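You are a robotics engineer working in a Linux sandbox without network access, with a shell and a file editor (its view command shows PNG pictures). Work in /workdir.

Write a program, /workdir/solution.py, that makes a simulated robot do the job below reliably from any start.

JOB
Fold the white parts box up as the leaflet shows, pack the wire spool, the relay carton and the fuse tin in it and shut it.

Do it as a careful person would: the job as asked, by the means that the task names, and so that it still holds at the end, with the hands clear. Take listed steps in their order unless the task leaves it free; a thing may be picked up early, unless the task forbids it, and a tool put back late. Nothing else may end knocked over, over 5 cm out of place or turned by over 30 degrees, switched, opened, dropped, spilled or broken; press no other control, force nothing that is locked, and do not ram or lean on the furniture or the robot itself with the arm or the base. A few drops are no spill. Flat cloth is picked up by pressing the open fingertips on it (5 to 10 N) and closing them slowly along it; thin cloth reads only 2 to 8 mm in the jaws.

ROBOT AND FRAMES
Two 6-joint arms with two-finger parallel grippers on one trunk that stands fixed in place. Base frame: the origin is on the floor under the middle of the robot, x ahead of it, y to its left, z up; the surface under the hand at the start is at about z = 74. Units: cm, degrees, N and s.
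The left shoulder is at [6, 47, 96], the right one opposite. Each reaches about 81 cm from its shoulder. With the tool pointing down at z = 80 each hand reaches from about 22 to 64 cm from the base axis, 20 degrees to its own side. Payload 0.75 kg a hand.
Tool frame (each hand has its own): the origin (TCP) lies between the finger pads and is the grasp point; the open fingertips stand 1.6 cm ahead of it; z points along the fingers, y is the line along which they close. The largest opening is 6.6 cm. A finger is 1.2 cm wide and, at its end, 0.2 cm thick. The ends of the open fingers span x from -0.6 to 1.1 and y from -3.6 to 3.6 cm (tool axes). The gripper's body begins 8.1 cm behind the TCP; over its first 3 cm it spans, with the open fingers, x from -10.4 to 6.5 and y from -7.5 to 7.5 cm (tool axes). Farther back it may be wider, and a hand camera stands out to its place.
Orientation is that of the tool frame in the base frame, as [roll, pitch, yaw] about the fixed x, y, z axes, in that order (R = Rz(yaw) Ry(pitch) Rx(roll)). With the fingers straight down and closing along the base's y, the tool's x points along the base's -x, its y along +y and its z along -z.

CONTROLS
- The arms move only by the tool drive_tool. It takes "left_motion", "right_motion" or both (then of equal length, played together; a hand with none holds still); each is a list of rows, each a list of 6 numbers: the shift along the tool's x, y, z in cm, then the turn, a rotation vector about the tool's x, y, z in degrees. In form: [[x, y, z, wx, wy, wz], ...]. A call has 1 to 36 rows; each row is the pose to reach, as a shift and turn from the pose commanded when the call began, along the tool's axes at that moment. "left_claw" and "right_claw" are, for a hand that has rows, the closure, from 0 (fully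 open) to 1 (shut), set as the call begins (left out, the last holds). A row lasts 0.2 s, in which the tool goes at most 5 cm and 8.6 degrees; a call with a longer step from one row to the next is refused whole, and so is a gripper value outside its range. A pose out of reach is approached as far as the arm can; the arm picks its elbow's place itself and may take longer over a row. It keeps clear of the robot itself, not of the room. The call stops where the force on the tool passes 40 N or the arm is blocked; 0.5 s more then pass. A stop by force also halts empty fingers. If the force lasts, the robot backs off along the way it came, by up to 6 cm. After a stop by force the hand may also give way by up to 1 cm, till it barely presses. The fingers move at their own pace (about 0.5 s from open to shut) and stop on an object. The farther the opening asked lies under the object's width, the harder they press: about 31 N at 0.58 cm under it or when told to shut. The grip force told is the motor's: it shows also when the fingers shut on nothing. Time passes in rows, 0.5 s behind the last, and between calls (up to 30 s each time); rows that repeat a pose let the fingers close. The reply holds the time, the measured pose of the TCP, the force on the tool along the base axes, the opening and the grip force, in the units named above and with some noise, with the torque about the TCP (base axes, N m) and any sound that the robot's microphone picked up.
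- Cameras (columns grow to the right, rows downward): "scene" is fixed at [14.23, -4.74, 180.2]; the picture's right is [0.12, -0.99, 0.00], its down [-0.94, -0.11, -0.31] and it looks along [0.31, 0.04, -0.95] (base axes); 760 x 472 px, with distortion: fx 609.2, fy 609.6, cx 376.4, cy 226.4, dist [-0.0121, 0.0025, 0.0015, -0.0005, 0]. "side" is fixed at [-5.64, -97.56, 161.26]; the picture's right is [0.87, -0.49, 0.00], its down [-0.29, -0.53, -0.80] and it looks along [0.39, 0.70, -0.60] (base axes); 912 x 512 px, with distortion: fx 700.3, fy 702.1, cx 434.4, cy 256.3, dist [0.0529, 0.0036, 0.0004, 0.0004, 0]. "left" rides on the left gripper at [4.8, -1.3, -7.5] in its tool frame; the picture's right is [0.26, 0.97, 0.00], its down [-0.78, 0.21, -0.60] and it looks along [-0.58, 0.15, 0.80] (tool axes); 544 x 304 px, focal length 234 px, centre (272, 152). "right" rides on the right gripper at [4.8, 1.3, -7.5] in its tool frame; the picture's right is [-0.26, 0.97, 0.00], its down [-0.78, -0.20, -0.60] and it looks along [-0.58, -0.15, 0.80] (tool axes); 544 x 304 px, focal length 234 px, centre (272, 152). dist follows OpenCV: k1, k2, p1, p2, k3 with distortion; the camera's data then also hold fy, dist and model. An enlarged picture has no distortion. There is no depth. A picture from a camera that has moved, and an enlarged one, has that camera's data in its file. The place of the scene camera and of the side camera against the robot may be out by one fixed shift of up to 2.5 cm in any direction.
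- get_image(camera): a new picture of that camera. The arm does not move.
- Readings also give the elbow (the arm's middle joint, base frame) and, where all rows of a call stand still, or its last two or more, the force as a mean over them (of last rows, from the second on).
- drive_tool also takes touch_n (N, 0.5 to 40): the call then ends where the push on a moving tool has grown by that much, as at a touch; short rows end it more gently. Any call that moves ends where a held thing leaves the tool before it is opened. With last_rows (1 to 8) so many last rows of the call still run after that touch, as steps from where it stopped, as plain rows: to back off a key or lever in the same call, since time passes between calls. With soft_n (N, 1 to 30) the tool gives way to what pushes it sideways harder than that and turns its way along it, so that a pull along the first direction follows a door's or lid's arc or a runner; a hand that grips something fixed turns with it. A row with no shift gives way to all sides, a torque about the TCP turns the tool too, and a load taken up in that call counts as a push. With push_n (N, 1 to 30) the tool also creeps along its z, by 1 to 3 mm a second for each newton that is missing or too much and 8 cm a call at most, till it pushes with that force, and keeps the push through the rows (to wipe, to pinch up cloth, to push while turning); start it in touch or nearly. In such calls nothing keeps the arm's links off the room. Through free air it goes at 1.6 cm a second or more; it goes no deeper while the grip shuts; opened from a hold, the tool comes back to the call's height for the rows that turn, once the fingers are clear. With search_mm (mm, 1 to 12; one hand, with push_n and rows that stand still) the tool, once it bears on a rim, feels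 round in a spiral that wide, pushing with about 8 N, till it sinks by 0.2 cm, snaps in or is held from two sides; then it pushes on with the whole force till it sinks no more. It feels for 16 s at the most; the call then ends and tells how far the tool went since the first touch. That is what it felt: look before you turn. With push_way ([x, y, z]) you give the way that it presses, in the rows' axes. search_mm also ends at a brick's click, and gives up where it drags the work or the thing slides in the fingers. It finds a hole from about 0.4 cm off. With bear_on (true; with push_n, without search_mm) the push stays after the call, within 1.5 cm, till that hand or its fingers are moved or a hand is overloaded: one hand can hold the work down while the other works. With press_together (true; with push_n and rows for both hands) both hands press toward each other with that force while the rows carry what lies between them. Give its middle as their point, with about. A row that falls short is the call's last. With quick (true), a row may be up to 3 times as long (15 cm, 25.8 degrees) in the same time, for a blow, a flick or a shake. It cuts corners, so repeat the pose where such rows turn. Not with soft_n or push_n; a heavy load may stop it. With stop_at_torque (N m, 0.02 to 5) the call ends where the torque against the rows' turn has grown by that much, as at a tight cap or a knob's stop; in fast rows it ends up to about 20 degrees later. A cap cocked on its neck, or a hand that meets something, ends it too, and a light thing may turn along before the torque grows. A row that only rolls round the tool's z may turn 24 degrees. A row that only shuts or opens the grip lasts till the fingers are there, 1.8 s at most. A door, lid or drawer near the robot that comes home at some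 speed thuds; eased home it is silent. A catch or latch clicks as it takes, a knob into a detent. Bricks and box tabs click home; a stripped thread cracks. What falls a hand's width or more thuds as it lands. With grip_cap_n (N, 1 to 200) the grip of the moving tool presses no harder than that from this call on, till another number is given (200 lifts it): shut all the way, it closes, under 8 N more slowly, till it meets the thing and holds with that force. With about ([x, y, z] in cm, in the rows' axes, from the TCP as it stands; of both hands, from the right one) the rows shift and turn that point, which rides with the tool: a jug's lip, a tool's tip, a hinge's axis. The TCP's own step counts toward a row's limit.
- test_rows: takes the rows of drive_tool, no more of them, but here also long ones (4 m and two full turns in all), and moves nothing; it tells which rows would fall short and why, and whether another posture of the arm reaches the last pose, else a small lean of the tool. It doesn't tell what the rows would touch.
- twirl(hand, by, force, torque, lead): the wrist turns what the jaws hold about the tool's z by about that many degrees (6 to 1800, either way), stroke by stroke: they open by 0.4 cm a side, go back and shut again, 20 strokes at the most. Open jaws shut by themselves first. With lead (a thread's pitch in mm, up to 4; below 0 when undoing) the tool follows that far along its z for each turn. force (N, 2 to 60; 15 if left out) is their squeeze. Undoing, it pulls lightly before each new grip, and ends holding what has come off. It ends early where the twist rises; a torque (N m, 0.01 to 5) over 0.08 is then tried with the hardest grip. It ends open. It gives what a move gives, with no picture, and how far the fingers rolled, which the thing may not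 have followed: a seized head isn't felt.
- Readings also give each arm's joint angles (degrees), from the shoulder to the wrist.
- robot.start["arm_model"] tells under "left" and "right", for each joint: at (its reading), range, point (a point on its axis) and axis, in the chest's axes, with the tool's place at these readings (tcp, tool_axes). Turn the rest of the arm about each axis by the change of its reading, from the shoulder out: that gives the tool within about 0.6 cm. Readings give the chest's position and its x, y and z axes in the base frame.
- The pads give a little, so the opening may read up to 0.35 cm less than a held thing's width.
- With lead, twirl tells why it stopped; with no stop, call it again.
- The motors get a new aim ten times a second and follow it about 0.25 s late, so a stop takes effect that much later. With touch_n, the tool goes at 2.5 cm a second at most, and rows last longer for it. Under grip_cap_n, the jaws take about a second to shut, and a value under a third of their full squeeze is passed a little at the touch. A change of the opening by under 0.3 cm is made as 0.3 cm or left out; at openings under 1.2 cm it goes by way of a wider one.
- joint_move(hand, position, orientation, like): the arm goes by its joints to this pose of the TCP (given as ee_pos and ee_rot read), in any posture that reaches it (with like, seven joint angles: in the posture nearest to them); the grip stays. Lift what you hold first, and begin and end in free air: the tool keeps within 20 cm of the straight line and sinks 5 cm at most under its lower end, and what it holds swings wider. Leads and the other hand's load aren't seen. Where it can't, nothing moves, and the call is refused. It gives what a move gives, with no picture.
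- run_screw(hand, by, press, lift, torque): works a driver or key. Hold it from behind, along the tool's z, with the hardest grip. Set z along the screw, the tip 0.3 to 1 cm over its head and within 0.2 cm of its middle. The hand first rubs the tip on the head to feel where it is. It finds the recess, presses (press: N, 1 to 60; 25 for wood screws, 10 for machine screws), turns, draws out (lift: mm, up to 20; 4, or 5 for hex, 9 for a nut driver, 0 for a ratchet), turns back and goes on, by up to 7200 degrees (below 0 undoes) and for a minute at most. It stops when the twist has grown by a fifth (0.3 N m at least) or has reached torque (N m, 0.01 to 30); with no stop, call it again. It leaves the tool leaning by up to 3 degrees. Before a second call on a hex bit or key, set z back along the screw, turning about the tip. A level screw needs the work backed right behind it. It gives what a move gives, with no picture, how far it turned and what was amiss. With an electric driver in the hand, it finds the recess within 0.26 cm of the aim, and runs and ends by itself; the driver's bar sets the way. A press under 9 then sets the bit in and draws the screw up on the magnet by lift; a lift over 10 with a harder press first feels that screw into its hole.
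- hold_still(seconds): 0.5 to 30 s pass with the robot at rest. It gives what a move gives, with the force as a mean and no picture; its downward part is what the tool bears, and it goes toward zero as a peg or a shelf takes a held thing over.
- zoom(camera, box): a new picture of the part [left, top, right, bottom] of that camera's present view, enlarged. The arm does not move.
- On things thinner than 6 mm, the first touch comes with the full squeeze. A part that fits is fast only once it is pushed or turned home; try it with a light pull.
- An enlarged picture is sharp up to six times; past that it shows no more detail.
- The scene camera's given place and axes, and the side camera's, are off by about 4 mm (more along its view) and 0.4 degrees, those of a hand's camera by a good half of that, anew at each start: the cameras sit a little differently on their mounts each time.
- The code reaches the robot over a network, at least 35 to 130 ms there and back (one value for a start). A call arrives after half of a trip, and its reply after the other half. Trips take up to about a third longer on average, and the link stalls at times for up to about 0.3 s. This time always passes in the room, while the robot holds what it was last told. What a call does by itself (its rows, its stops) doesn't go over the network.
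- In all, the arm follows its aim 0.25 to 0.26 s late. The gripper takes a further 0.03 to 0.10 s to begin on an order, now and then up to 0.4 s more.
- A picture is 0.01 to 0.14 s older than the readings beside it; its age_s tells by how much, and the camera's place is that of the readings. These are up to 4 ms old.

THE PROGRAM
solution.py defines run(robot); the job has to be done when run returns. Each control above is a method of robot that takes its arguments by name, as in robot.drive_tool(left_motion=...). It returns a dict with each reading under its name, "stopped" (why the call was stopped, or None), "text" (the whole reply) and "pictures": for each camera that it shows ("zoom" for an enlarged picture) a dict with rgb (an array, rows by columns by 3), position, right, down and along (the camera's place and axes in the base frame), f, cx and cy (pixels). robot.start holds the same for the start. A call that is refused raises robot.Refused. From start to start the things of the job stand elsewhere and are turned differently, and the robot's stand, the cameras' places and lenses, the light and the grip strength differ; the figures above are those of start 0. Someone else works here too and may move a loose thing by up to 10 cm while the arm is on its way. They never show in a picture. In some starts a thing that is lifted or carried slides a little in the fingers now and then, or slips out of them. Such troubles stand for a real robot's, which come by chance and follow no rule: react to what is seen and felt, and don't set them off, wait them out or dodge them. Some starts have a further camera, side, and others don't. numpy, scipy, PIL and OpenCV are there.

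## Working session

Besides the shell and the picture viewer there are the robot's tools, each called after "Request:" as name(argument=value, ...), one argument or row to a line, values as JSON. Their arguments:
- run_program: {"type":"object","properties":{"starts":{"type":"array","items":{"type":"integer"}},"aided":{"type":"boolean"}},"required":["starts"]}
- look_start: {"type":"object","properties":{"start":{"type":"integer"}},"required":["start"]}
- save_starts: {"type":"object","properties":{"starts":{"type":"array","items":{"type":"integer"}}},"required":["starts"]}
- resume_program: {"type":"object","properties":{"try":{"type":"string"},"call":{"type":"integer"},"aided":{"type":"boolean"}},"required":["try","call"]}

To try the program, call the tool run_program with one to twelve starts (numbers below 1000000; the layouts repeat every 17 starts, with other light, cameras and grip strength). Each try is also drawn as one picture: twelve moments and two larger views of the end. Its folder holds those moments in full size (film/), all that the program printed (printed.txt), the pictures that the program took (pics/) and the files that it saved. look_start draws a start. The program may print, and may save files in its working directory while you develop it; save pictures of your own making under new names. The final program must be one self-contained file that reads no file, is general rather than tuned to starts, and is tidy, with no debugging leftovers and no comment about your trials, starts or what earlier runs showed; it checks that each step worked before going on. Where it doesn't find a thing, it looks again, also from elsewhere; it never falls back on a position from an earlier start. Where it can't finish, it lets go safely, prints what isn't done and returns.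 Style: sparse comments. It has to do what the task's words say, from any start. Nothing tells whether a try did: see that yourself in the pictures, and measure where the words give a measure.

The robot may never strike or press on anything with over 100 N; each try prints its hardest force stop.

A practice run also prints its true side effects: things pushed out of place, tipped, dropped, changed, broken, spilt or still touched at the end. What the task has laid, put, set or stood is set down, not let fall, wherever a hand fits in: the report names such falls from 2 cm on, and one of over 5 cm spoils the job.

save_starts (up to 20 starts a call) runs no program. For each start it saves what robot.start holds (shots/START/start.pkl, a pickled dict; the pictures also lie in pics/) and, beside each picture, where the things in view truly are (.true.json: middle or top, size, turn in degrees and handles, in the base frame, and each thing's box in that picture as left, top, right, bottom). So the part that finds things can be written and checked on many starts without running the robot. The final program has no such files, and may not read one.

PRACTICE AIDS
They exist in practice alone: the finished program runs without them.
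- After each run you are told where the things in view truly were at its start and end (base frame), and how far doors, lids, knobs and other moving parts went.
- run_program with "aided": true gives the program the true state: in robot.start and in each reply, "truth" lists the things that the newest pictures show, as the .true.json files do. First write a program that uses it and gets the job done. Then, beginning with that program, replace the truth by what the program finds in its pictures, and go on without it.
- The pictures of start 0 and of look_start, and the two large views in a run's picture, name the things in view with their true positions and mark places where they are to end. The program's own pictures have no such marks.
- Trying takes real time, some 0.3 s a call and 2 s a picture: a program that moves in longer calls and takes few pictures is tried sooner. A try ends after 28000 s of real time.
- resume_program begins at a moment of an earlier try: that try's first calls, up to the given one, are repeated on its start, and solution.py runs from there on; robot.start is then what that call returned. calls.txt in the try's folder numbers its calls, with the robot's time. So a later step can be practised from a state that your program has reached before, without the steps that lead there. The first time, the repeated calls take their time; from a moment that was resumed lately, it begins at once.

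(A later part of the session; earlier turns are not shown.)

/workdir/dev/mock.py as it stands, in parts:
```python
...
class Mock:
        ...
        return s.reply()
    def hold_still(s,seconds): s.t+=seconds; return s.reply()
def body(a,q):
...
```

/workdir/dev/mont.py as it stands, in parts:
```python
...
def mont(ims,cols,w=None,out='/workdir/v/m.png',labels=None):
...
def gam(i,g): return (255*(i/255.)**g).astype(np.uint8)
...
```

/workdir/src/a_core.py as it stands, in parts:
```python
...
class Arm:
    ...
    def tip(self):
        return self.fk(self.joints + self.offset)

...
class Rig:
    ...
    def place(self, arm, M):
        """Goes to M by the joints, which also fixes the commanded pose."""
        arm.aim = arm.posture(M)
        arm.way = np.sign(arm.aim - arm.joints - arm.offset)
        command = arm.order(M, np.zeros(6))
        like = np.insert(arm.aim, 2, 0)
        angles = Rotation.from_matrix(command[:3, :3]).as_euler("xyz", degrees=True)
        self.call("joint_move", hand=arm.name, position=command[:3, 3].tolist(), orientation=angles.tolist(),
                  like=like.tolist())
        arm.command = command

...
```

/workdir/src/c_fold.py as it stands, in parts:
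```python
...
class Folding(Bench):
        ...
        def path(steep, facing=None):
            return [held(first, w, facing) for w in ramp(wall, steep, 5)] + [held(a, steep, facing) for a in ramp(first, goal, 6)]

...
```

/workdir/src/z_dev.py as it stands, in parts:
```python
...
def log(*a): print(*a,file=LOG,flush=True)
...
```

```bash
cd /workdir; ls runs | tail -12; dev/o 054 | head -120; cat dev/mk dev/at dev/m dev/o
```

```text
050_start7
051_start13
051_start2
051_start6
051_start7
052_start1
052_start2
053_start1
054_start2
054_start5
054_start6
054_start7
#### 054_start2

[0 finding the box n0 t0] 14 0.26 
[1 making room n49 t102] 56:wire 1.37 d0.2 e0.1 | 59 grasped: e[ 0.6 0.1 -0.2] F[ 1 -0 0] op 0.0 | RETRY 59 the wire spool was not grasped well
68:s1.00 s+0 s-0 fe+0 fe-2 be+0 be-0 fw0 iw0 bw0 lid0 w+0 w-0 flap0 | 75:wire 1.37 d0.1 e0.1 | 78 grasped: e[ 0.2 0.2 -0.1] F[-0 -1 3] op 4.71 | !! 79 ['stopped in row 11 (left hand): the held thing left the tool; the commanded pose is now the measured one'] | RETRY 80 the move was stopped: stopped in row 11 (left hand): the held thing left the tool; the commanded pose is now the measured one
89:s1.00 s+0 s-0 fe+0 fe-2 be+0 be-0 fw0 iw0 bw0 lid0 w+0 w-0 flap0 | 96:wire 1.33 d0.1 e0.1 | 99 grasped: e[ 0.2 0.1 -0.1] F[-1 -0 4] op 4.71 | 101 set down: e[ 0.2 -0 -0 ] F[-1 -0 0] op 4.71 | 
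[2 sides up n106 t237] 109:s97 | 113:s93 | 116:s94 | 120:s92 | 130:s95 s-0 | 139:s96 s-10 | 148:s99 s-18 | 154:s80 s-85 | 
[3 sides up n155 t338] 159:s74 | 163:s82 | 173:s80 s+0 | 182:s80 s+12 | 191:s73 s+30 | 197:s54R12 s+98(88) | 
[4 front ears in n198 t439] 207:s49R12 fe+0(-17)BAD | 218:s55R12 fe+88 | 
[5 front ears in n218 t490] 222:s57R12 fe--8 | 233:s52R12 fe-88 | 
[6 front wall up and locked n233 t541] 241:s62 iw0 | 250:s61 iw5 | 259:s62 iw20 | 268 clamped: s+=88 s-=87 fe+=90 fe-=90 be+=-17 be-=-6 fw=91 wt=56 iw=123 e[0.1 0.3 0.7] F[ 1 -1 6] op 0.87 | !! 275 ['heard: click, click'] | 275 slid: wt=81 iw=99 e[ 0.1 0.1 -0.2] F[-1 2 20] op 0.87 | 
[7 back ears in n278 t627] 285:s63 | 292:s61 be--8 | 303:s59R12 be-90 | 
[8 back ears in n303 t683] 307:s75 be+-15 | 318:s75 be+88 | 
[9 back wall up n318 t727] 323:s72 flap0 | 332:s70 flap12 | 341:s75 flap32 | 346 back up: tilt 2 s-=90 wt=85 iw=94 lid=13 flap=33 e[-0.4 -0 0.1] F[1 1 1] op 3.08 | 351:s71 bw42 lid0 flap32 | 
[10 wings in n351 t802] 363:s68 bw40 lid0 flap-10(-4) w-85 | 
[11 wings in n363 t844] 374:s66 bw39 lid1 flap-2 w+88 | 
[12 flap in n374 t886] 384:s71 bw1 flap62 | 
[13 wings creased n384 t923] 392:s62 w-98 | 
[14 wings creased n392 t955] 400:s63 w+98 | 
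[15 wire spool packed n400 t988] 403:s66 | 406:wire 1.26 d0.2 e0.3 | 409 grasped: e[ 0.1 0 -0.2] F[-0 0 3] op 4.67 | 411 set down: e[ 0.4 -0.1 -0.2] F[ 0 -0 0] op 4.67 | 
[16 relay carton packed n416 t1020] 419:s65 | 422:rela 0.70 d0.4 e0.3 | 425:rela 1.42 d0.6 e0.3 | 428 grasped: e[ 0.3 -0.1 -0.4] F[ 3 -1 2] op 3.91 | 430 set down: e[ 0.1 -0 -0.1] F[-1 -0 1] op 3.91 | 437:s65 | 440:rela 0.78 d0.4 e0.4 | 443 grasped: e[ 0.1 0.1 -0.1] F[-2 0 5] op 3.91 | 445 set down: e[ 0.4 -0.1 0 ] F[ 4 -5 5] op 3.91 | 
[17 fuse tin packed n450 t1095] 452:s52R12 | 455:fuse 0.80 d0.4 e0.3 | 458 grasped: e[ 0.2 0.2 -0.2] F[-0 -0 2] op 3.65 | 460 set down: e[ 0.1 0 -0.1] F[-0 0 2] op 3.65 | 
[18 lid shut n465 t1123] 466:s55R12 | 479:s60 bw11 lid0 flap62 | 482 closing: be-=90 bw=90 lid=53 w+=98 w-=100 flap=64 e[-0.3 0.3 -0.1] F[2 3 3] op 3.0 | 487:s47R12 lid53 flap72(64) | 488 flap pushed: be+=90 flap=106 e[-0.2 -0.1 -0.1] F[ 3 -5 1] op 2.96 | 490 tucked: lid=76 flap=98 e[-0.2 -0.2 -0.1] F[-1 -2 3] op 2.96 | 493 pressed: bw=88 lid=92 flap=87 e[ 0 0.2 -0.3] F[0 1 3] op 3.0 | 500:s55R12 e0.4 lid98(94) | 
DONE 500 1225.5
#### 054_start5

[0 finding the box n0 t0] 14 0.26 
[1 making room n49 t97] 56:rela 1.52 d0.1 e0.2 | 59 grasped: e[ 0.2 0.1 -0.2] F[ 2 -0 4] op 3.92 | 61 set down: e[-0.1 0 -0.1] F[-0 -0 1] op 3.92 | 
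[2 sides up n66 t136] 69:s85 | 73:s91R4 | 76:s89 | 80:s90 | 90:s82 s-0 | 99:s93 s-12 | 108:s92 s-25 | 114:s69 s-85 | 
[3 sides up n115 t242] 119:s69 | 123:s67 | 133:s73 s+0 | 142:s77 s+12 | 151:s71 s+30 | 157:s69 s+95(88) | 
[4 front ears in n158 t332] 167:s55R12 e0.4 fe+0(-18)BAD | 178:s60R12 fe+88 | 
[5 front ears in n178 t383] 182:s57R12 fe--8 | 193:s60R12 fe-88 | 
[6 front wall up and locked n193 t431] 201:s63 iw0 | 210:s63 iw5 | 219:s60R12 iw20 | 228 clamped: s+=88 s-=87 fe+=90 fe-=90 be+=-18 be-=-7 fw=91 wt=56 iw=123 e[0.1 0.1 0.5] F[ 3 -2 6] op 0.86 | 235 slid: wt=60 iw=119 e[ 0.3 0 -0.8] F[-3 6 12] op 0.94 | 242 slid: e[ 0.4 0 -0.7] F[-2 3 14] op 0.94 | 249 slid: e[ 0.2 -0.1 -0.5] F[-6 6 15] op 0.94 | RETRY 253 the tabs did not click
264:s78R4 s+88 s-85 fe+85 fe-88 be+-15 be--8 fw92 iw20 bw0 lid-1 w+0 w-0 flap0 | 267:s72 | 271:s68R4 | 274:s70 | 278:s62 | 287:s67 iw28(83)BAD | 296 clamped: fe+=86 fw=12 wt=43 iw=127 e[ 0.2 0.1 -0.4] F[1 2 2] op 0.18 | 303 slid: s+=92 s-=92 fe+=91 fw=4 iw=131 e[ 0.3 0.1 -0.7] F[-0 2 18] op 0.25 | 310 slid: fe-=88 fw=13 wt=34 iw=83 e[ 0.2 -0.1 -1 ] F[-4 4 12] op 0.29 | 317 slid: wt=31 iw=79 e[ 0.2 0 -0.8] F[-3 3 13] op 0.29 | RETRY 321 the tabs did not click
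332:s78 s+88 s-85 fe+85 fe-85 be+-15 be--8 fw32(13)BAD iw85(76) bw1 lid-1 w+0 w-0 flap0 | 340:s75 iw110(84)BAD | 349 clamped: s+=88 s-=88 fe+=87 fe-=92 wt=43 iw=126 e[ 0.2 0.1 -0.2] F[1 1 5] op 0.25 | 356 slid: s+=92 s-=92 fe+=92 fw=7 e[ 0.2 0.2 -0.3] F[-1 1 21] op 0.22 | 363 slid: s+=66 fe+=79 fe-=89 be+=-12 fw=13 wt=33 iw=83 e[ 0.2 -0.1 -1.1] F[-4 4 12] op 0.29 | 370 slid: wt=30 iw=78 e[ 0.1 0.1 -0.7] F[-3 5 15] op 0.29 | RETRY 374 the tabs did not click
385:s87 s+70 s-85 fe+80 fe-90 be+-12 be--8 fw18(13) iw100(74)BAD bw1 lid-1 w+0 w-0 flap0 | 393:s80 iw105(82)BAD | 402 clamped: s+=74 s-=90 fe+=86 fw=11 wt=42 iw=126 e[ 0.3 0 -0.3] F[1 1 2] op 0.18 | 409 slid: s+=70 s-=92 fw=3 iw=130 e[ 0.4 0.1 -0.7] F[-4 5 14] op 0.25 | 416 slid: s+=66 fe+=82 be+=-10 fw=13 wt=34 iw=83 e[ 0.4 -0 -0.8] F[-1 1 16] op 0.25 | 423 slid: s+=63 wt=31 iw=78 e[ 0.4 -0 -0.6] F[ 0 2 18] op 0.25 | RETRY 427 the tabs did not click
FAILED the tabs did not click
#### 054_start6

[0 finding the box n0 t0] 14 0.27 
[1 making room n49 t98] 56:rela 0.13 None | 64:rela 0.13 None | 72:rela 0.18 None | 80:rela 0.19 None | 88:rela 0.19 None | RETRY 88 the relay carton does not lie still
96:s1.00 s+0 s-0 fe+0 fe-2 be+0 be-0 fw0 iw0 bw0 lid0 w+0 w-0 flap0 | 103:rela 0.15 None | 111:rela 0.14 None | 119:rela 0.15 None | 127:rela 0.12 None | 135:rela 0.15 None | RETRY 135 the relay carton does not lie still
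143:s1.00 s+0 s-0 fe+0 fe-2 be+0 be-0 fw0 iw0 bw0 lid0 w+0 w-0 flap0 | 150:rela 0.19 None | 158:rela 0.19 None | 166:rela 0.17 None | 174:rela 0.12 None | 182:rela 0.12 None | RETRY 182 the relay carton does not lie still
190:s1.00 s+-2 s-0 fe+0 fe-2 be+0 be-0 fw0 iw0 bw0 lid0 w+0 w-0 flap0 | 197:rela 0.14 None | 205:rela 0.15 None | 213:rela 0.13 None | 221:rela 0.16 None | 229:rela 0.17 None | RETRY 229 the relay carton does not lie still
FAILED the relay carton does not lie still
#### 054_start7

[0 finding the box n0 t0] 14 0.26 
[1 making room n49 t100] 
[2 sides up n53 t111] 56:s95 | 60:s97 | 63:s94 | 67:s96 | 77:s97 s-0 | 86:s97 s-5 | 95:s98 s-20 | 101:s78 s-82 | 
[3 sides up n102 t218] 106:s85 | 110:s90 | 120:s85 s+0 | 129:s83 s+12 | 138:s71 s+30 | 144:s64 s+85 | 
[4 front ears in n145 t313] 153:s65 fe+-15 | 164:s66 fe+90 | 
[5 front ears in n164 t360] 168:s64 fe-0 | 179:s64 fe-88 | 
[6 front wall up and locked n179 t398] 188:s66 iw0 | 197:s65 iw5 | 206:s65 iw18 | 215 clamped: s+=88 s-=88 fe+=90 fe-=90 be+=-15 fw=91 wt=57 iw=122 e[-0 0.3 0.7] F[ 3 -1 6] op 0.86 | !! 222 ['heard: click, click'] | 222 slid: wt=80 iw=100 e[-0 -0 -0.2] F[-2 3 18] op 0.86 | 
[7 back ears in n225 t483] 232:s62 | 239:s68 be-0 | 250:s54R12 be-90 | 
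[8 back ears in n250 t538] 254:s67 be+-12 | 265:s64 be+90 | 
[9 back wall up n265 t584] 270:s69 flap0 | 279:s68 flap8 | 288:s68 flap25 | 293 back up: wt=85 iw=94 lid=14 flap=27 e[-0.3 -0.1 0.5] F[1 2 2] op 2.96 | 298:s66 bw42 lid0 flap28 | 
[10 wings in n298 t660] 310:s65 bw43 lid0 flap-8 w-88 | 
[11 wings in n310 t702] 321:s62 bw42 lid1 flap0 w+88 | 
[12 flap in n321 t741] 331:s61 bw0 flap62 | 
[13 wings creased n331 t779] 339:s59R12 w-100 | 
[14 wings creased n339 t810] 347:s59R12 w+98 | 
[15 wire spool packed n347 t848] 350:s58R12 | 354:wire 1.22 d0.2 e0.3 | 357 grasped: e[ 0.1 -0 -0.2] F[ 2 -0 3] op 4.72 | 359 set down: e[ 0.1 -0.2 -0.2] F[ 1 -4 5] op 4.72 | 
[16 relay carton packed n364 t887] 366:s51R12 | !! 368 ['stopped in row 3 (left hand): the force on the tool passed its limit at 40 N (the readings are from after the stop); the command | RETRY 368 the move was stopped: stopped in row 3 (left hand): the force on the tool passed its limit at 40 N (the readings are from after the stop); the commanded pose is now the measured one
376:s60R12 s+12 s-110 fe+28 fe-80 be+85 be-90 fw88 iw102 bw0 lid1 w+70(98)BAD w-100 flap62 | 378:s54R12 | !! 379 ['stopped in row 10 (left hand): the force on the tool passed its limit at 40 N (the readings are from after the stop); the comman | RETRY 379 the move was stopped: stopped in row 10 (left hand): the force on the tool passed its limit at 40 N (the readings are from after the stop); the commanded pose is now the measured one
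387:s62 s+12 s-110 fe+28 fe-80 be+85 be-92 fw90 iw100 bw1 lid0 w+70(98)BAD w-100 flap62 | 389:s55R12 | !! 390 ['stopped in row 10 (left hand): the force on the tool passed its limit at 40 N (the readings are from after the stop); the comman | RETRY 390 the move was stopped: stopped in row 10 (left hand): the force on the tool passed its limit at 40 N (the readings are from after the stop); the commanded pose is now the measured one
398:s62 s+12 s-110 fe+25 fe-80 be+85 be-90 fw90 iw100 bw1 lid0 w+72(98)BAD w-100 flap62 | 400:s55R12 | !! 401 ['stopped in row 10 (left hand): the force on the tool passed its limit at 40 N (the readings are from after the stop); the comman | RETRY 401 the move was stopped: stopped in row 10 (left hand): the force on the tool passed its limit at 40 N (the readings are from after the stop); the commanded pose is now the measured one
FAILED the move was stopped: stopped in row 10 (left hand): the force on the tool passed its limit at 40 N (the readings are from after the stop); the commanded pose is now the measured one
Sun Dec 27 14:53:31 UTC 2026
#!/bin/bash
# mk [first last]: builds the dev solution; with first > 0 the saved state is restored
cd /workdir; cat src/[a-d]_*.py src/y_state.py src/z_dev.py > solution.py
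echo "def run(robot): stages(begin(robot,${1:-0}>0),${1:-0},${2:-99})" >> solution.py; python3 -m py_compile solution.py
#!/usr/bin/env python3
"""at RUN_startN STAGE|N [...]: writes src/y_state.py with the state at those moments; prints the calls to resume from"""
import sys,pickle,glob,numpy as np
def plain(v):
    if isinstance(v,dict): return {k:plain(x) for k,x in v.items()}
    if isinstance(v,(list,tuple)): return [plain(x) for x in v]
    return v.tolist() if isinstance(v,(np.ndarray,np.generic)) else v
out=[]
for run,at in zip(sys.argv[1::2],sys.argv[2::2]):
    d=glob.glob(f'/workdir/runs/{run}')[0]; T,marks=pickle.load(open(d+'/trace.pkl','rb')); n=int(at) if at.isdigit() else dict(marks)[int(at[1:])]
    S=dict(T[n-1][1]); nxt=T[min(n,len(T)-1)][1]
    for k in ('box','angles','things','correction','fix','lid_left','extra'): S[k]=nxt[k]
    for h in ('left','right'): S[h]=dict(S[h],**{k:nxt[h][k] for k in ('offset','base','error')})
    out.append(plain(S)); last=int(open(d+'/calls.txt').read().strip().split('\n')[-1].split()[0]); print(d.split('/')[-1],'call',last-len(T)+n)
open('/workdir/src/y_state.py','w').write('STATE='+repr(out)+'\n')
#!/usr/bin/env python3
"""m RUN_startN COLS WIDTH GAMMA sel...: montage from log.pkl; sel = n | a-b | n:cam | a-b:cam"""
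import sys,pickle,glob,cv2,numpy as np
sys.path.insert(0,'/workdir/dev')
from mont import mont,gam
P=pickle.load(open(glob.glob('/workdir/runs/'+sys.argv[1]+'*')[0]+'/log.pkl','rb')); ims=[];lab=[]
for a in sys.argv[5:]:
    r,_,c=a.partition(':'); lo,_,hi=r.partition('-'); lo=int(lo); hi=int(hi or lo)
    for p in P:
        if lo<=p['n']<=hi and (not c or p['cam'] in c.split(',')): ims.append(gam(np.ascontiguousarray(p['pic']['rgb'][...,::-1]),float(sys.argv[4]))); lab.append(f"{p['n']} {p['cam']}")
mont(ims,int(sys.argv[2]),int(sys.argv[3]),labels=lab); print(len(ims))
#!/bin/bash
# o [run]: out.txt of the newest run
r=${1:-$(ls /workdir/runs | tail -1 | cut -c1-3)}; for d in /workdir/runs/$r*; do echo "#### $(basename $d)"; cut -c1-700 $d/out.txt; done; date
```

```bash
cd /workdir; cat > dev/sd.py <<'EOF'
#!/usr/bin/env python3
"""sd RUN_startN COLS n...: side pictures cropped around the box"""
import sys,pickle,glob,cv2,numpy as np
sys.path.insert(0,'/workdir/dev')
from mont import mont,gam
P=pickle.load(open(glob.glob('/workdir/runs/'+sys.argv[1]+'*')[0]+'/log.pkl','rb')); ims=[];lab=[]
for a in sys.argv[3:]:
    lo,_,hi=a.partition('-'); lo=int(lo); hi=int(hi or lo)
    for p in P:
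        if lo<=p['n']<=hi and p['cam'] in('side','scene') and not p['zoom']:
            q=p['pic']; B=p['arms']['box']; d=np.array(B[:3,3])+[0,0,4]-q['position']; u=q['cx']+q['f']*d@q['right']/(d@q['along']); v=q['cy']+q['f']*d@q['down']/(d@q['along'])
            u,v=int(u),int(v); im=q['rgb'][max(v-85,0):v+75,max(u-110,0):u+110,::-1]
            ims.append(cv2.resize(np.ascontiguousarray(im),None,fx=3,fy=3,interpolation=cv2.INTER_CUBIC)); lab.append(f"{p['n']} {p['cam']}")
mont(ims,int(sys.argv[2]),660,labels=lab); print(len(ims))
EOF
python3 dev/sd.py 054_start5 2 228-250; sed -n 225,255p runs/054_start5/calls.txt | cut -c1-200
```

```text
4
225 498.9 s drive_tool
226 500.2 s drive_tool
227 503.2 s drive_tool
228 504.7 s drive_tool
229 504.7 s get_image
230 506.5 s drive_tool
231 508.0 s drive_tool
232 509.6 s drive_tool
233 510.9 s drive_tool
234 512.3 s drive_tool
235 514.6 s drive_tool
236 514.6 s get_image
237 516.0 s drive_tool
238 517.2 s drive_tool
239 518.2 s drive_tool
240 519.5 s drive_tool
241 521.1 s drive_tool
242 522.9 s drive_tool
243 522.9 s get_image
244 525.0 s drive_tool
245 526.2 s drive_tool
246 527.2 s drive_tool
247 529.5 s drive_tool
248 531.1 s drive_tool
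249 532.8 s drive_tool
250 532.9 s get_image
251 534.8 s drive_tool
252 536.5 s drive_tool
253 537.5 s drive_tool
254 538.4 s drive_tool
255 539.9 s drive_tool
```

View /workdir/v/m.png

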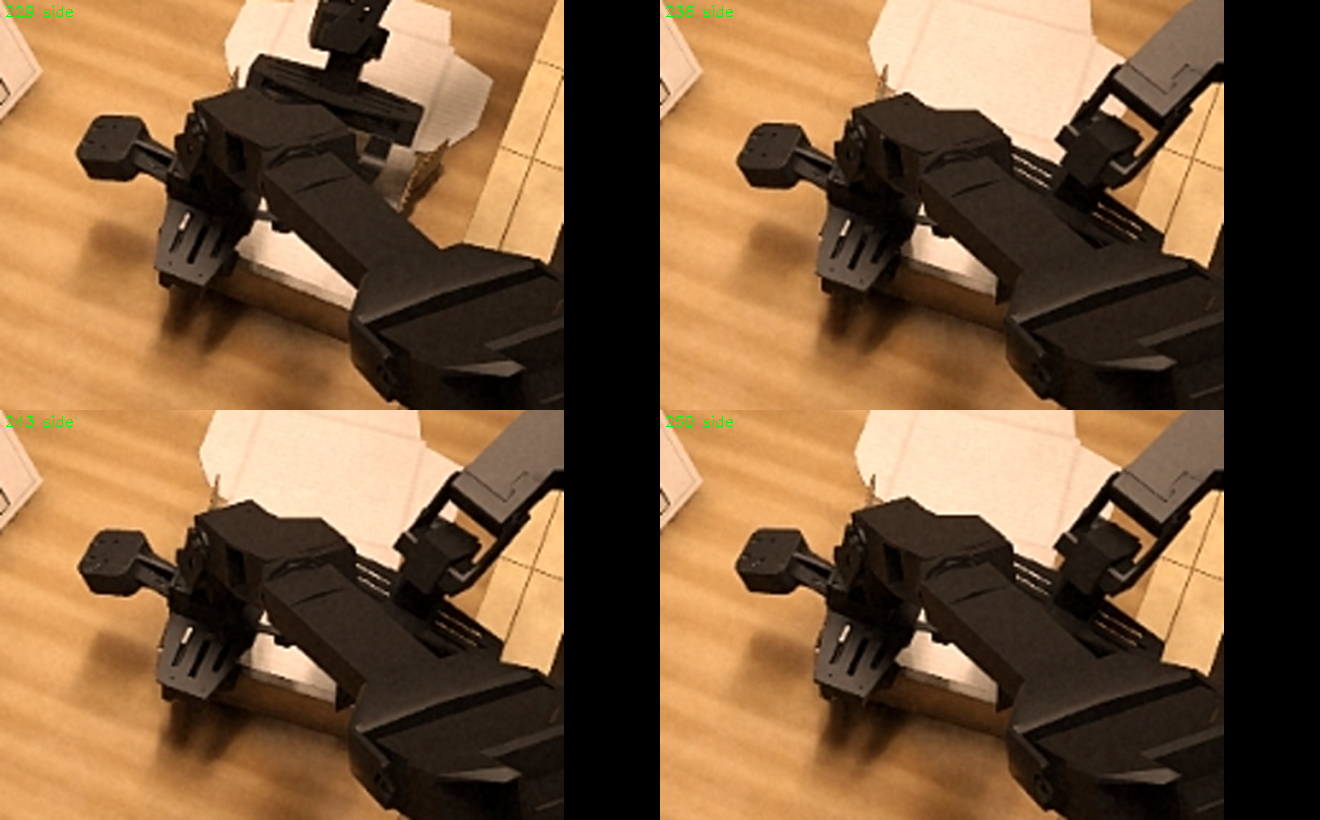

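```bash
cd /workdir; cat > dev/tp.py <<'EOF'
#!/usr/bin/env python3
"""tp RUN_startN a b: tips in the box frame"""
import sys,pickle,glob,numpy as np,types
sys.path.insert(0,'/workdir/dev')
np.set_printoptions(precision=2,suppress=True,linewidth=200)
G={}; exec(''.join(open(f).read() for f in sorted(glob.glob('/workdir/src/[a-d]_*.py'))),G); G['DEBUG']=False
T,marks=pickle.load(open(glob.glob('/workdir/runs/'+sys.argv[1]+'*')[0]+'/trace.pkl','rb'))
def arm(name,s):
    a=G['Arm'].__new__(G['Arm']); a.name=name; a.side=1 if name=='left' else -1; a.sign=np.array([-1,1,1,-1,1,-1]) if name=='left' else np.ones(6); a.shoulder=np.array([6,47.0*a.side,96])
    for k,v in s.items(): setattr(a,k,v)
    return a
for n in range(int(sys.argv[2]),int(sys.argv[3])+1):
    c,S=T[n-1]
    if c not in('drive_tool','hold_still','joint_move'): continue
    I=np.linalg.inv(S['box']); s=f"{n}"
    for tag,name in zip('FR',('right','left') if S['lid_left'] else ('left','right')):
        a=arm(name,S[name]); s+=f" {tag}:{(I@a.tip())[:3,3]} g{(I@a.goal)[:3,3]} F{(I[:3,:3]@a.force).round(0)} o{a.opening}"
    print(s.replace('  ',' ').replace('  ',' '))
EOF
python3 dev/tp.py 054_start5 227 252; echo; python3 dev/tp.py 054_start2 267 278; echo; python3 dev/tp.py 054_start7 214 225
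```

```text
227 F:[-4.41 -6.83 2.22] g[-4.5 -7.35 1.3 ] F[ 3. -0. 15.] o1.84 R:[0.17 4.1 0.37] g[-0.04 3.76 0.58] F[-2. -2. 23.] o6.59
228 F:[-4.41 -7.3 1.84] g[-4.5 -7.35 1.3 ] F[ 3. -2. 6.] o0.86 R:[0.17 4.1 0.38] g[-0.04 3.76 0.58] F[-1. -1. 24.] o6.59
230 F:[-4.4 -7.32 1.83] g[-4.5 -7.35 1.3 ] F[ 3. -2. 6.] o0.79 R:[0.12 4.2 9.23] g[0.17 4.1 9.38] F[-0. 0. -2.] o6.59
231 F:[-4.41 -7.32 1.83] g[-4.5 -7.35 1.3 ] F[ 1. -1. 6.] o0.79 R:[ 6.35 -7.43 8.88] g[ 6. -7.15 9. ] F[3. 4. 1.] o0.0
232 F:[-4.42 -7.32 1.82] g[-4.5 -7.35 1.3 ] F[ 2. -1. 6.] o0.79 R:[ 6.26 -7.16 6.02] g[ 6. -7.15 5.8 ] F[-1. -2. 12.] o0.0
233 F:[-4.34 -7.19 1.96] g[-4.5 -7.33 1.82] F[-2. 4. -4.] o0.86 R:[ 6.49 -7.09 5.58] g[ 6. -7.15 5.8 ] F[ 2. 1. 11.] o0.0
234 F:[-4.34 -7.15 1.98] g[-4.5 -7.33 1.82] F[-1. 3. -7.] o0.86 R:[ 6.5 -7.04 5.56] g[ 6. -7.15 5.8 ] F[ -5. -11. 30.] o0.0
235 F:[-4.16 -7.28 1.01] g[-4.5 -7.33 1.82] F[-3. 6. 12.] o0.94 R:[ 6.5 -7.03 5.53] g[ 6. -7.15 5.8 ] F[ -6. -10. 30.] o0.0
237 F:[-3.95 -7.04 1.14] g[-4.16 -7.28 1.01] F[0. 1. 0.] o1.55 R:[ 6.52 -7.02 5.53] g[ 6. -7.15 5.8 ] F[-4. -9. 30.] o0.0
238 F:[-3.96 -7.04 1.22] g[-4.16 -7.28 1.01] F[ 0. 0. -3.] o1.51 R:[ 6.5 -7.07 5.58] g[ 6. -7.15 5.8 ] F[ 0. -4. 3.] o0.0
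239 F:[-4.18 -7.23 2.07] g[-4.5 -7.33 2.2 ] F[ 1. 2. -4.] o1.51 R:[ 6.46 -7.1 5.68] g[ 6. -7.15 5.8 ] F[-1. -4. 3.] o0.0
240 F:[-4.36 -7.07 2.21] g[-4.5 -7.33 2.07] F[1. 0. 0.] o0.9 R:[ 6.37 -7.04 5.7 ] g[ 6. -7.15 5.8 ] F[-2. -4. 2.] o0.0
241 F:[-4.35 -7.03 2.23] g[-4.5 -7.33 2.07] F[3. 1. 0.] o0.86 R:[ 6.39 -6.92 5.65] g[ 6. -7.15 5.8 ] F[-4. -9. 29.] o0.0
242 F:[-4.1 -7.3 1.37] g[-4.5 -7.33 2.07] F[-2. 3. 14.] o0.94 R:[ 6.39 -6.73 5.54] g[ 6. -7.15 5.8 ] F[-4. -9. 29.] o0.0
244 F:[-3.96 -6.98 1.6 ] g[-4.1 -7.3 1.37] F[-2. 1. -3.] o1.55 R:[ 6.41 -6.7 5.54] g[ 6. -7.15 5.8 ] F[-1. -3. 36.] o0.0
245 F:[-4. -6.94 1.75] g[-4.1 -7.3 1.37] F[-2. 2. -2.] o1.44 R:[ 6.43 -6.78 5.76] g[ 6. -7.15 5.8 ] F[2. 4. 0.] o0.0
246 F:[-4.23 -7.24 2.22] g[-4.5 -7.33 2.2 ] F[ 1. 0. -3.] o1.4 R:[ 6.39 -6.84 5.82] g[ 6. -7.15 5.8 ] F[1. 3. 2.] o0.0
247 F:[-4.42 -7.24 2.39] g[-4.5 -7.33 2.22] F[-0. 0. 1.] o0.9 R:[ 6.41 -6.88 5.85] g[ 6. -7.15 5.8 ] F[2. 2. 1.] o0.0
248 F:[-4.41 -7.21 2.44] g[-4.5 -7.33 2.22] F[ 2. 1. -5.] o0.9 R:[ 6.55 -6.86 5.6 ] g[ 6. -7.15 5.8 ] F[ -3. -10. 32.] o0.0
249 F:[-4.26 -7.42 1.67] g[-4.5 -7.33 2.22] F[-6. 6. 15.] o0.94 R:[ 6.49 -6.73 5.52] g[ 6. -7.15 5.8 ] F[ -5. -10. 30.] o0.0
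251 F:[-4.2 -7.27 1.86] g[-4.26 -7.42 1.67] F[-0. 1. -3.] o1.62 R:[ 6.52 -6.71 5.52] g[ 6. -7.15 5.8 ] F[-3. -8. 32.] o0.0
252 F:[-4.25 -7.3 1.96] g[-4.26 -7.42 1.67] F[ 0. 1. -0.] o1.55 R:[ 6.47 -6.95 5.63] g[ 6. -7.15 5.8 ] F[1. 1. 1.] o0.0

267 F:[-4.39 -6.59 2.39] g[-4.5 -7.35 1.3 ] F[ 2. 0. 16.] o1.94 R:[-0.05 4.22 0.41] g[-0.07 3.83 0.58] F[-3. -3. 20.] o6.57
268 F:[-4.38 -7.05 1.95] g[-4.5 -7.35 1.3 ] F[ 1. -1. 6.] o0.87 R:[-0.05 4.22 0.41] g[-0.07 3.83 0.58] F[-2. -3. 23.] o6.57
270 F:[-4.38 -7.09 1.91] g[-4.5 -7.35 1.3 ] F[2. 1. 8.] o0.84 R:[0.05 4.06 9.24] g[-0.05 4.22 9.41] F[-2. -0. -2.] o6.61
271 F:[-4.39 -7.09 1.91] g[-4.5 -7.35 1.3 ] F[ 1. -1. 9.] o0.84 R:[ 6.51 -7.36 9.07] g[ 6. -7.15 9. ] F[ 3. 4. -0.] o0.0
272 F:[-4.4 -7.1 1.9] g[-4.5 -7.35 1.3 ] F[ 1. -1. 6.] o0.84 R:[ 6.4 -7.2 5.89] g[ 6. -7.15 5.8 ] F[ 0. -2. 13.] o0.0
273 F:[-4.39 -7.24 2.09] g[-4.5 -7.33 1.9 ] F[ 2. 0. -4.] o0.84 R:[ 6.48 -7.23 5.9 ] g[ 6. -7.15 5.8 ] F[ 0. -0. 13.] o0.0
274 F:[-4.4 -7.2 2.1] g[-4.5 -7.33 1.9 ] F[ 2. 1. -6.] o0.84 R:[ 6.44 -7.02 5.93] g[ 6. -7.15 5.8 ] F[-3. -6. 31.] o0.0
275 F:[-4.43 -7.25 1.7 ] g[-4.5 -7.33 1.9 ] F[-1. 2. 20.] o0.87 R:[ 6.36 -6.82 5.66] g[ 6. -7.15 5.8 ] F[-3. -5. 28.] o0.0
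277 F:[-4.39 -7.18 1.85] g[-4.43 -7.25 1.7 ] F[ 0. 0. -2.] o1.44 R:[ 6.39 -6.79 5.57] g[ 6. -7.15 5.8 ] F[-3. -5. 26.] o0.0
278 F:[-4.45 -7.14 1.91] g[-4.43 -7.25 1.7 ] F[ 0. 0. -2.] o1.44 R:[ 6.5 -6.87 9.32] g[ 6.39 -6.79 9.57] F[ 0. -0. -2.] o0.0

214 F:[-4.5 -6.32 2.6 ] g[-4.5 -7.35 1.3 ] F[ 1. 2. 15.] o2.5 R:[0.44 4.08 0.4 ] g[0.01 3.92 0.58] F[ 0. -1. 23.] o6.55
215 F:[-4.53 -7.08 2.05] g[-4.5 -7.35 1.3 ] F[ 3. -1. 6.] o0.86 R:[0.44 4.08 0.4 ] g[0.01 3.92 0.58] F[ 0. -1. 26.] o6.55
217 F:[-4.51 -7.1 2.03] g[-4.5 -7.35 1.3 ] F[ 1. -0. 8.] o0.82 R:[0.24 4.04 9.25] g[0.44 4.08 9.4 ] F[-0. -0. -2.] o6.55
218 F:[-4.52 -7.1 2.03] g[-4.5 -7.35 1.3 ] F[1. 1. 8.] o0.82 R:[ 6.26 -7.29 8.67] g[ 6. -7.15 9. ] F[2. 4. 0.] o0.0
219 F:[-4.54 -7.12 2.02] g[-4.5 -7.35 1.3 ] F[ 1. -0. 8.] o0.82 R:[ 6.24 -7.25 6.01] g[ 6. -7.15 5.8 ] F[ 1. 5. 15.] o0.0
220 F:[-4.52 -7.4 2.06] g[-4.5 -7.33 2.02] F[-3. 2. -5.] o0.82 R:[ 6.25 -7.33 6.02] g[ 6. -7.15 5.8 ] F[ 0. 2. 14.] o0.0
221 F:[-4.53 -7.37 2.08] g[-4.5 -7.33 2.02] F[-1. 3. -6.] o0.82 R:[ 6.26 -7.25 6. ] g[ 6. -7.15 5.8 ] F[-4. -8. 31.] o0.0
222 F:[-4.53 -7.37 1.82] g[-4.5 -7.33 2.02] F[-2. 3. 18.] o0.86 R:[ 6.27 -7.03 5.78] g[ 6. -7.15 5.8 ] F[-3. -8. 26.] o0.0
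224 F:[-4.53 -7.32 1.86] g[-4.53 -7.37 1.82] F[ 0. -0. -2.] o1.44 R:[ 6.32 -7. 5.69] g[ 6. -7.15 5.8 ] F[-4. -9. 25.] o0.0
225 F:[-4.59 -7.29 1.92] g[-4.53 -7.37 1.82] F[ 0. 0. -1.] o1.44 R:[ 6.31 -7.09 9.53] g[ 6.32 -7. 9.69] F[-1. -1. -2.] o0.0
```

```bash
cd /workdir; cat > /tmp/c.py <<'EOF'
import sys,pickle,glob,cv2,numpy as np
sys.path.insert(0,'/workdir/dev')
from mont import mont,gam
G={}; exec(''.join(open(f).read() for f in sorted(glob.glob('/workdir/src/[a-d]_*.py'))),G)
ims=[];lab=[]
for run,ns in (('054_start5',(229,236,243)),('054_start2',(269,276)),('054_start7',(216,223))):
    P=pickle.load(open('/workdir/runs/'+run+'/log.pkl','rb'))
    for p in P:
        if p['n'] in ns:
            q=p['pic']; B=p['arms']['box']; t=p['truth']['white parts box']
            print(run,p['n'],p['cam'],t['centre'],t['yaw'],B[:2,3]-p['arms']['fix'][:2],np.degrees(np.arctan2(-B[0,1],B[1,1])),p['arms']['fix'])
            d=G['apply'](B,[5,-7.3,4])-q['position']; u=q['cx']+q['f']*d@q['right']/(d@q['along']); v=q['cy']+q['f']*d@q['down']/(d@q['along'])
            u,v=int(u),int(v); im=q['rgb'][max(v-40,0):v+40,max(u-45,0):u+45,::-1]
            ims.append(gam(cv2.resize(np.ascontiguousarray(im),None,fx=5,fy=5,interpolation=cv2.INTER_CUBIC),0.6)); lab.append(f"{run[-6:]} {p['n']} {p['cam']}")
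mont(ims,3,450,labels=lab)
EOF
python3 /tmp/c.py
```

```text
054_start5 229 side [39.1, 3.8, 74.1] -178.0 [39.03877542  3.96984503] -177.94685208090405 [ 0.85807325 -0.27947227  0.        ]
054_start5 236 side [39.5, 3.6, 74.1] -175.0 [39.03877542  3.96984503] -177.94685208090405 [ 0.85807325 -0.27947227  0.        ]
054_start5 243 side [39.7, 3.5, 74.1] -173.0 [39.03877542  3.96984503] -177.94685208090405 [ 0.85807325 -0.27947227  0.        ]
054_start2 269 side [39.3, -3.2, 74.1] 0.0 [39.24107635 -3.29373288] -1.0465250185113413 [ 0.96439519 -0.46078464  0.        ]
054_start2 276 side [39.4, -3.2, 74.1] -1.0 [39.24107635 -3.29373288] -1.0465250185113413 [ 0.96439519 -0.46078464  0.        ]
054_start7 216 side [40.5, 3.8, 74.1] -180.0 [40.55669332  3.93083412] -179.90179557563746 [-0.14867923 -0.10238228  0.        ]
054_start7 223 side [40.7, 4.0, 74.1] -179.0 [40.55669332  3.93083412] -179.90179557563746 [-0.14867923 -0.10238228  0.        ]
```

View /workdir/v/m.png

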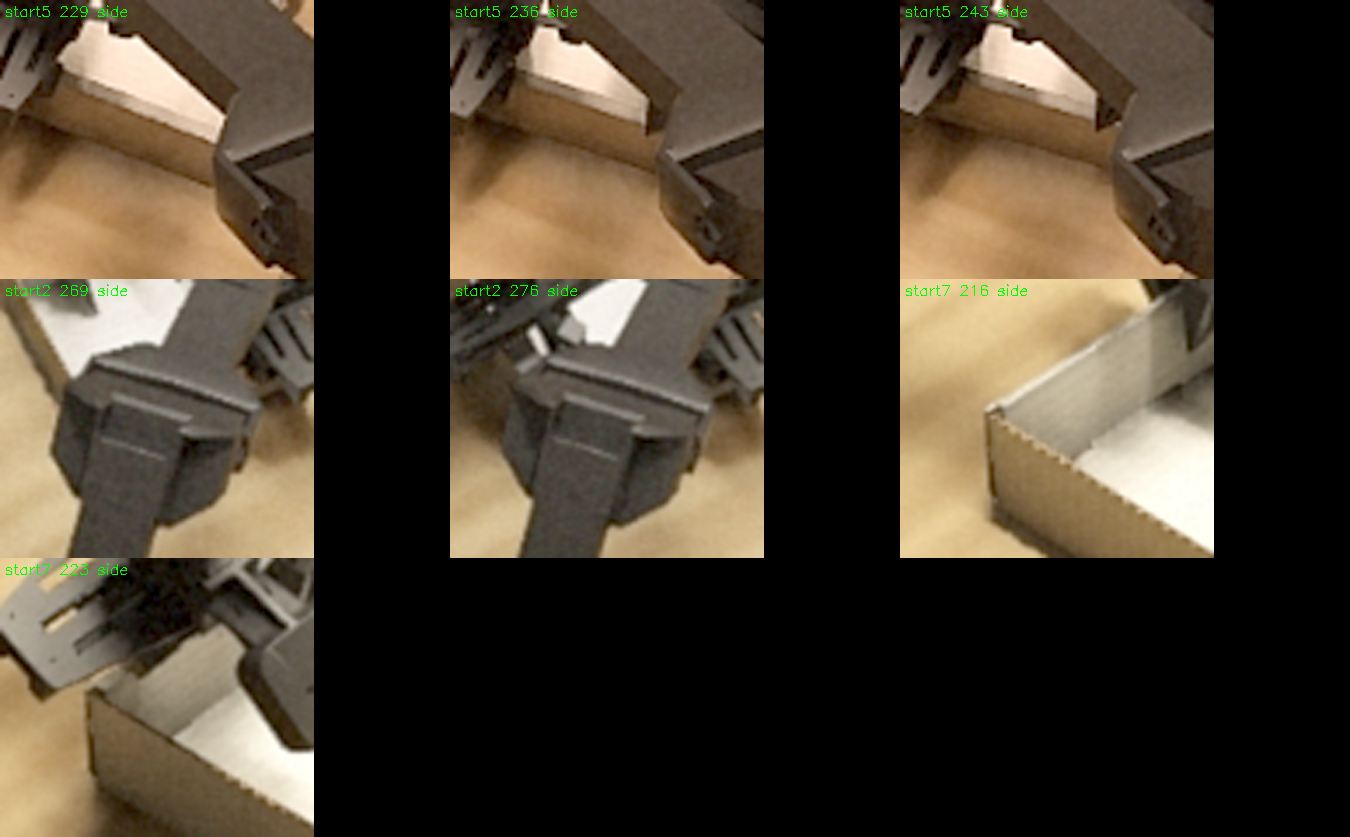

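```bash
cd /workdir; python3 dev/tp.py 054_start7 357 380; python3 - <<'EOF'
import pickle,numpy as np
np.set_printoptions(precision=2,suppress=True,linewidth=200)
T,m=pickle.load(open('/workdir/runs/054_start7/trace.pkl','rb'))
for n in (52,364,367,368,378):
    S=T[n-1][1]; print(n,T[n-1][0],[None if p is None else p[:2,3] for p in S['things']],S['left']['joints'],S['right']['joints'],S['left']['goal'][:3,3],S['right']['goal'][:3,3])
EOF
python3 -c "
import json,glob
for s in (5,6,7,8):
    f=sorted(glob.glob(f'/workdir/shots/{s}/pics/*scene*.true.json'))[0]; d=json.load(open(f)); d=d if isinstance(d,list) else d.get('things',d)
    print(s,[(t['name'],t.get('centre',t.get('top'))) for t in d if 'box ' not in t['name']])
"
```

```text
357 F:[ -2.62 -45.81 0.27] g[ -2.76 -45.78 0.45] F[ 2. -0. 3.] o4.72 R:[13.76 42.81 28.14] g[13.89 42.93 28. ] F[-0. -0. -1.] o6.59
358 F:[0.19 3.09 6.54] g[0. 3.4 6.95] F[ 2. -5. -1.] o4.72 R:[13.75 42.81 28.17] g[13.89 42.93 28. ] F[-1. -1. -0.] o6.59
359 F:[0.1 3.23 0.52] g[0. 3.4 0.75] F[ 1. -4. 5.] o4.72 R:[13.74 42.82 28.18] g[13.89 42.93 28. ] F[-1. 0. -0.] o6.59
360 F:[0.1 3.23 0.51] g[0. 3.4 0.75] F[0. 1. 1.] o5.73 R:[13.74 42.82 28.19] g[13.89 42.93 28. ] F[-1. -0. 0.] o6.59
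361 F:[-0.05 3.37 8.92] g[0. 3.4 9.25] F[ 0. -0. -3.] o5.73 R:[13.71 42.83 28.19] g[13.89 42.93 28. ] F[-1. 0. -1.] o6.59
362 F:[-0.18 3.56 9.31] g[0. 3.4 9.25] F[-2. 4. -0.] o6.59 R:[13.71 42.83 28.2 ] g[13.89 42.93 28. ] F[ 0. -0. -1.] o6.59
363 F:[-0.18 3.57 9.34] g[0. 3.4 9.25] F[-3. 4. -2.] o6.59 R:[13.71 42.83 28.2 ] g[13.89 42.93 28. ] F[1. 0. 0.] o6.59
365 F:[-0.18 3.58 9.36] g[0. 3.4 9.25] F[-2. 4. -2.] o6.59 R:[13.85 42.95 28.21] g[13.89 42.93 28. ] F[ 0. 0. -1.] o6.59
367 F:[ 1.44 -60.1 8.01] g[ 1.42 -62.2 8. ] F[12. 24. 10.] o0.0 R:[13.91 42.89 28.33] g[13.97 42.84 28. ] F[-1. 0. -0.] o6.59
368 F:[ 1.16 -60.02 7.66] g[ -1.24 -54.66 1.9 ] F[-2. -0. -1.] o0.0 R:[13.9 42.88 28.34] g[13.97 42.84 28. ] F[-1. -0. -0.] o6.59
369 F:[ 1.27 -60.03 7.65] g[ 1.16 -60.02 7.66] F[2. 5. 3.] o1.21 R:[13.9 42.89 28.34] g[13.9 42.88 28.34] F[ 0. -1. 0.] o6.59
370 F:[ 1.17 -59.95 12.13] g[ 1.13 -60.12 12.66] F[ 1. 3. -4.] o1.21 R:[13.9 42.89 28.34] g[13.9 42.88 28.34] F[-0. 1. 0.] o6.59
371 F:[ 8.86 -49.38 28.03] g[ 9.24 -49.04 28. ] F[ 1. -1. -2.] o6.59 R:[13.9 42.89 28.34] g[13.9 42.88 28.34] F[0. 0. 0.] o6.59
372 F:[ 8.96 -49.19 28.06] g[ 9.24 -49.04 28. ] F[-3. -1. 1.] o6.59 R:[13.9 42.89 28.34] g[13.9 42.88 28.34] F[ 0. -0. 0.] o6.59
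373 F:[ 9. -49.17 28.03] g[ 9.24 -49.04 28. ] F[-1. -0. 2.] o6.59 R:[13.92 42.89 28.34] g[13.9 42.89 28.34] F[0. 0. 0.] o6.59
374 F:[ 9. -49.17 28.02] g[ 9.24 -49.04 28. ] F[-2. -0. 1.] o6.59 R:[14.08 42.88 27.86] g[13.97 42.84 28. ] F[0. 0. 2.] o6.59
375 F:[ 9.01 -49.17 28.01] g[ 9.24 -49.04 28. ] F[-2. -1. 2.] o6.59 R:[13.93 42.8 28.05] g[13.97 42.84 28. ] F[ 1. 0. -2.] o6.59
377 F:[ 9.38 -49.27 27.9 ] g[ 9.5 -49.17 28. ] F[-0. 0. 0.] o6.59 R:[13.59 42.7 28.35] g[13.81 42.73 28. ] F[ 1. -0. 1.] o6.59
379 F:[ 1.92 -60.42 10.13] g[ 1.76 -62.38 8. ] F[-2. -0. -1.] o0.0 R:[13.59 42.68 28.37] g[13.82 42.72 28. ] F[-1. 1. -0.] o6.59
380 F:[ 2.01 -60.44 10.15] g[ 1.92 -60.42 10.13] F[0. 2. 0.] o1.21 R:[13.59 42.69 28.37] g[13.59 42.68 28.37] F[-0. 0. 1.] o6.59
52 zoom [None, None, None] [  2.83 -30.01 122.54  -0.75  88.03   4.95] [  3.81 -30.82 123.21  -2.19  86.35   3.75] [ 26.  46. 102.] [ 26. -46. 102.]
364 get_image [None, array([33.13, 59.55]), array([ 65.51, -20.24])] [ 54.94  48.85  55.5   11.91  59.26 145.31] [  4.01 -30.84 122.91  -1.95  85.86   4.15] [37.96 -5.84 83.25] [ 26. -46. 102.]
367 drive_tool [None, array([33.13, 59.55]), array([ 65.51, -20.24])] [-21.52   5.74 130.6    0.32  45.35   4.06] [  3.66 -30.96 122.73  -2.04  86.36   4.09] [33.13 59.55 82.  ] [ 26. -46. 102.]
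368 drive_tool [None, array([33.13, 59.55]), array([ 65.51, -20.24])] [-21.23   6.48 130.5    0.41  44.41   3.37] [  3.7  -31.   122.75  -2.05  86.3    4.13] [36.18 52.15 75.9 ] [ 26. -46. 102.]
378 zoom [None, array([33.13, 59.55]), array([ 65.51, -20.24])] [  2.91 -29.92 122.85  -1.17  87.47   5.07] [  3.94 -30.93 122.69  -2.06  85.98   3.98] [ 26.  46. 102.] [ 26. -46. 102.]
5 [('white parts box', [43.4, 15.7, 74.1]), ('wire spool', [50.7, 42.8, 74.9]), ('relay carton', [50.8, -29.6, 74.9]), ('fuse tin', [65.4, -20.6, 74.8])]
6 [('white parts box', [41.3, 2.3, 74.1]), ('wire spool', [48.2, 32.7, 74.9]), ('relay carton', [33.4, -30.1, 74.9]), ('fuse tin', [32.7, -38.5, 74.8])]
7 [('white parts box', [46.0, -1.4, 74.1]), ('wire spool', [38.2, 43.4, 74.9]), ('relay carton', [58.8, -34.5, 74.9]), ('fuse tin', [65.6, -20.0, 74.8])]
8 [('white parts box', [38.9, 2.6, 74.1]), ('wire spool', [32.5, 34.1, 74.9]), ('relay carton', [34.8, -32.6, 74.9]), ('fuse tin', [46.2, -38.2, 74.8])]
```

```bash
cd /workdir; cat > /tmp/c.py <<'EOF'
import sys,pickle,glob,cv2,numpy as np
sys.path.insert(0,'/workdir/dev')
from mont import mont,gam
ims=[];lab=[]
for run in ('054_start2','054_start5','054_start6','054_start7'):
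    P=pickle.load(open('/workdir/runs/'+run+'/log.pkl','rb'))
    for p in P:
        if 50<=p['n']<=54 and p['zoom']:
            ims.append(np.ascontiguousarray(p['pic']['rgb'][...,::-1])); lab.append(f"{run[-6:]} {p['n']} {p['pic']['rgb'].shape}")
mont(ims,4,400,labels=lab)
EOF
python3 /tmp/c.py; cat dev/v12.py | head -60
```

```text
from V import *
def tp(t): return pose(rot(Z,t['yaw']),[*t['centre'][:2],TABLE])
def rep(th,v,mid,reach,T,fix=np.eye(4),step=0.15):
    t0=time.time(); M=th.find(v,mid,reach,step)
    if M is None: return f'{th.name[:4]} none {th.score:.2f}'
    d=dif(M,fix@tp(T[th.name])); d[2]=0 if th.round else (d[2]+90)%180-90
    return f'{th.name[:4]} {th.score:.2f} {d.round(1)}'
if __name__=='__main__':
  for n in (2,13,6,7):
    R,rig,eyes=replay(f'051_start{n}'); cal=pickle.load(open(R.dir+'/cal.pkl','rb')); T=shot_truth(n); fix=shift(*(cal['box']-tbox(T['white parts box']))[:3,3])
    for a in rig.arms: a.offset,eyes.errors[a],_=cal[a.name]
    eyes.correction=cal['correction']; R.i=len(R.P)-7
    for k in (1,-1):
        v=eyes.scene(np.array([45,36*k,TABLE]),55); print(n,'zoom',k,[rep(t,v,np.array([45,36*k,74]),27,T,fix) for t in things()])
    R.i+=2
    for t in things():
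        c=np.array(T[t.name]['centre']); v=eyes.hand(rig.arms[int(c[1]<0)]); print(n,'   hand',[rep(u,v,c,11,T,fix,0.1) for u in things()])
  for n in range(17):
    s=pickle.load(open(f'/workdir/shots/{n}/start.pkl','rb')); p=s['pictures']['scene']; v=View(p,camera_of(p)); T=shot_truth(n); B=tbox(T['white parts box'])
    b=v.search(B,{},4,4,0.4); v.camera=B@inv(b)@v.camera; v.align(B,5); t0=time.time()
    print(n,[rep(t,v,np.array([45,0,74]),58,T,step=0.25) for t in things()],round(time.time()-t0,1))
```

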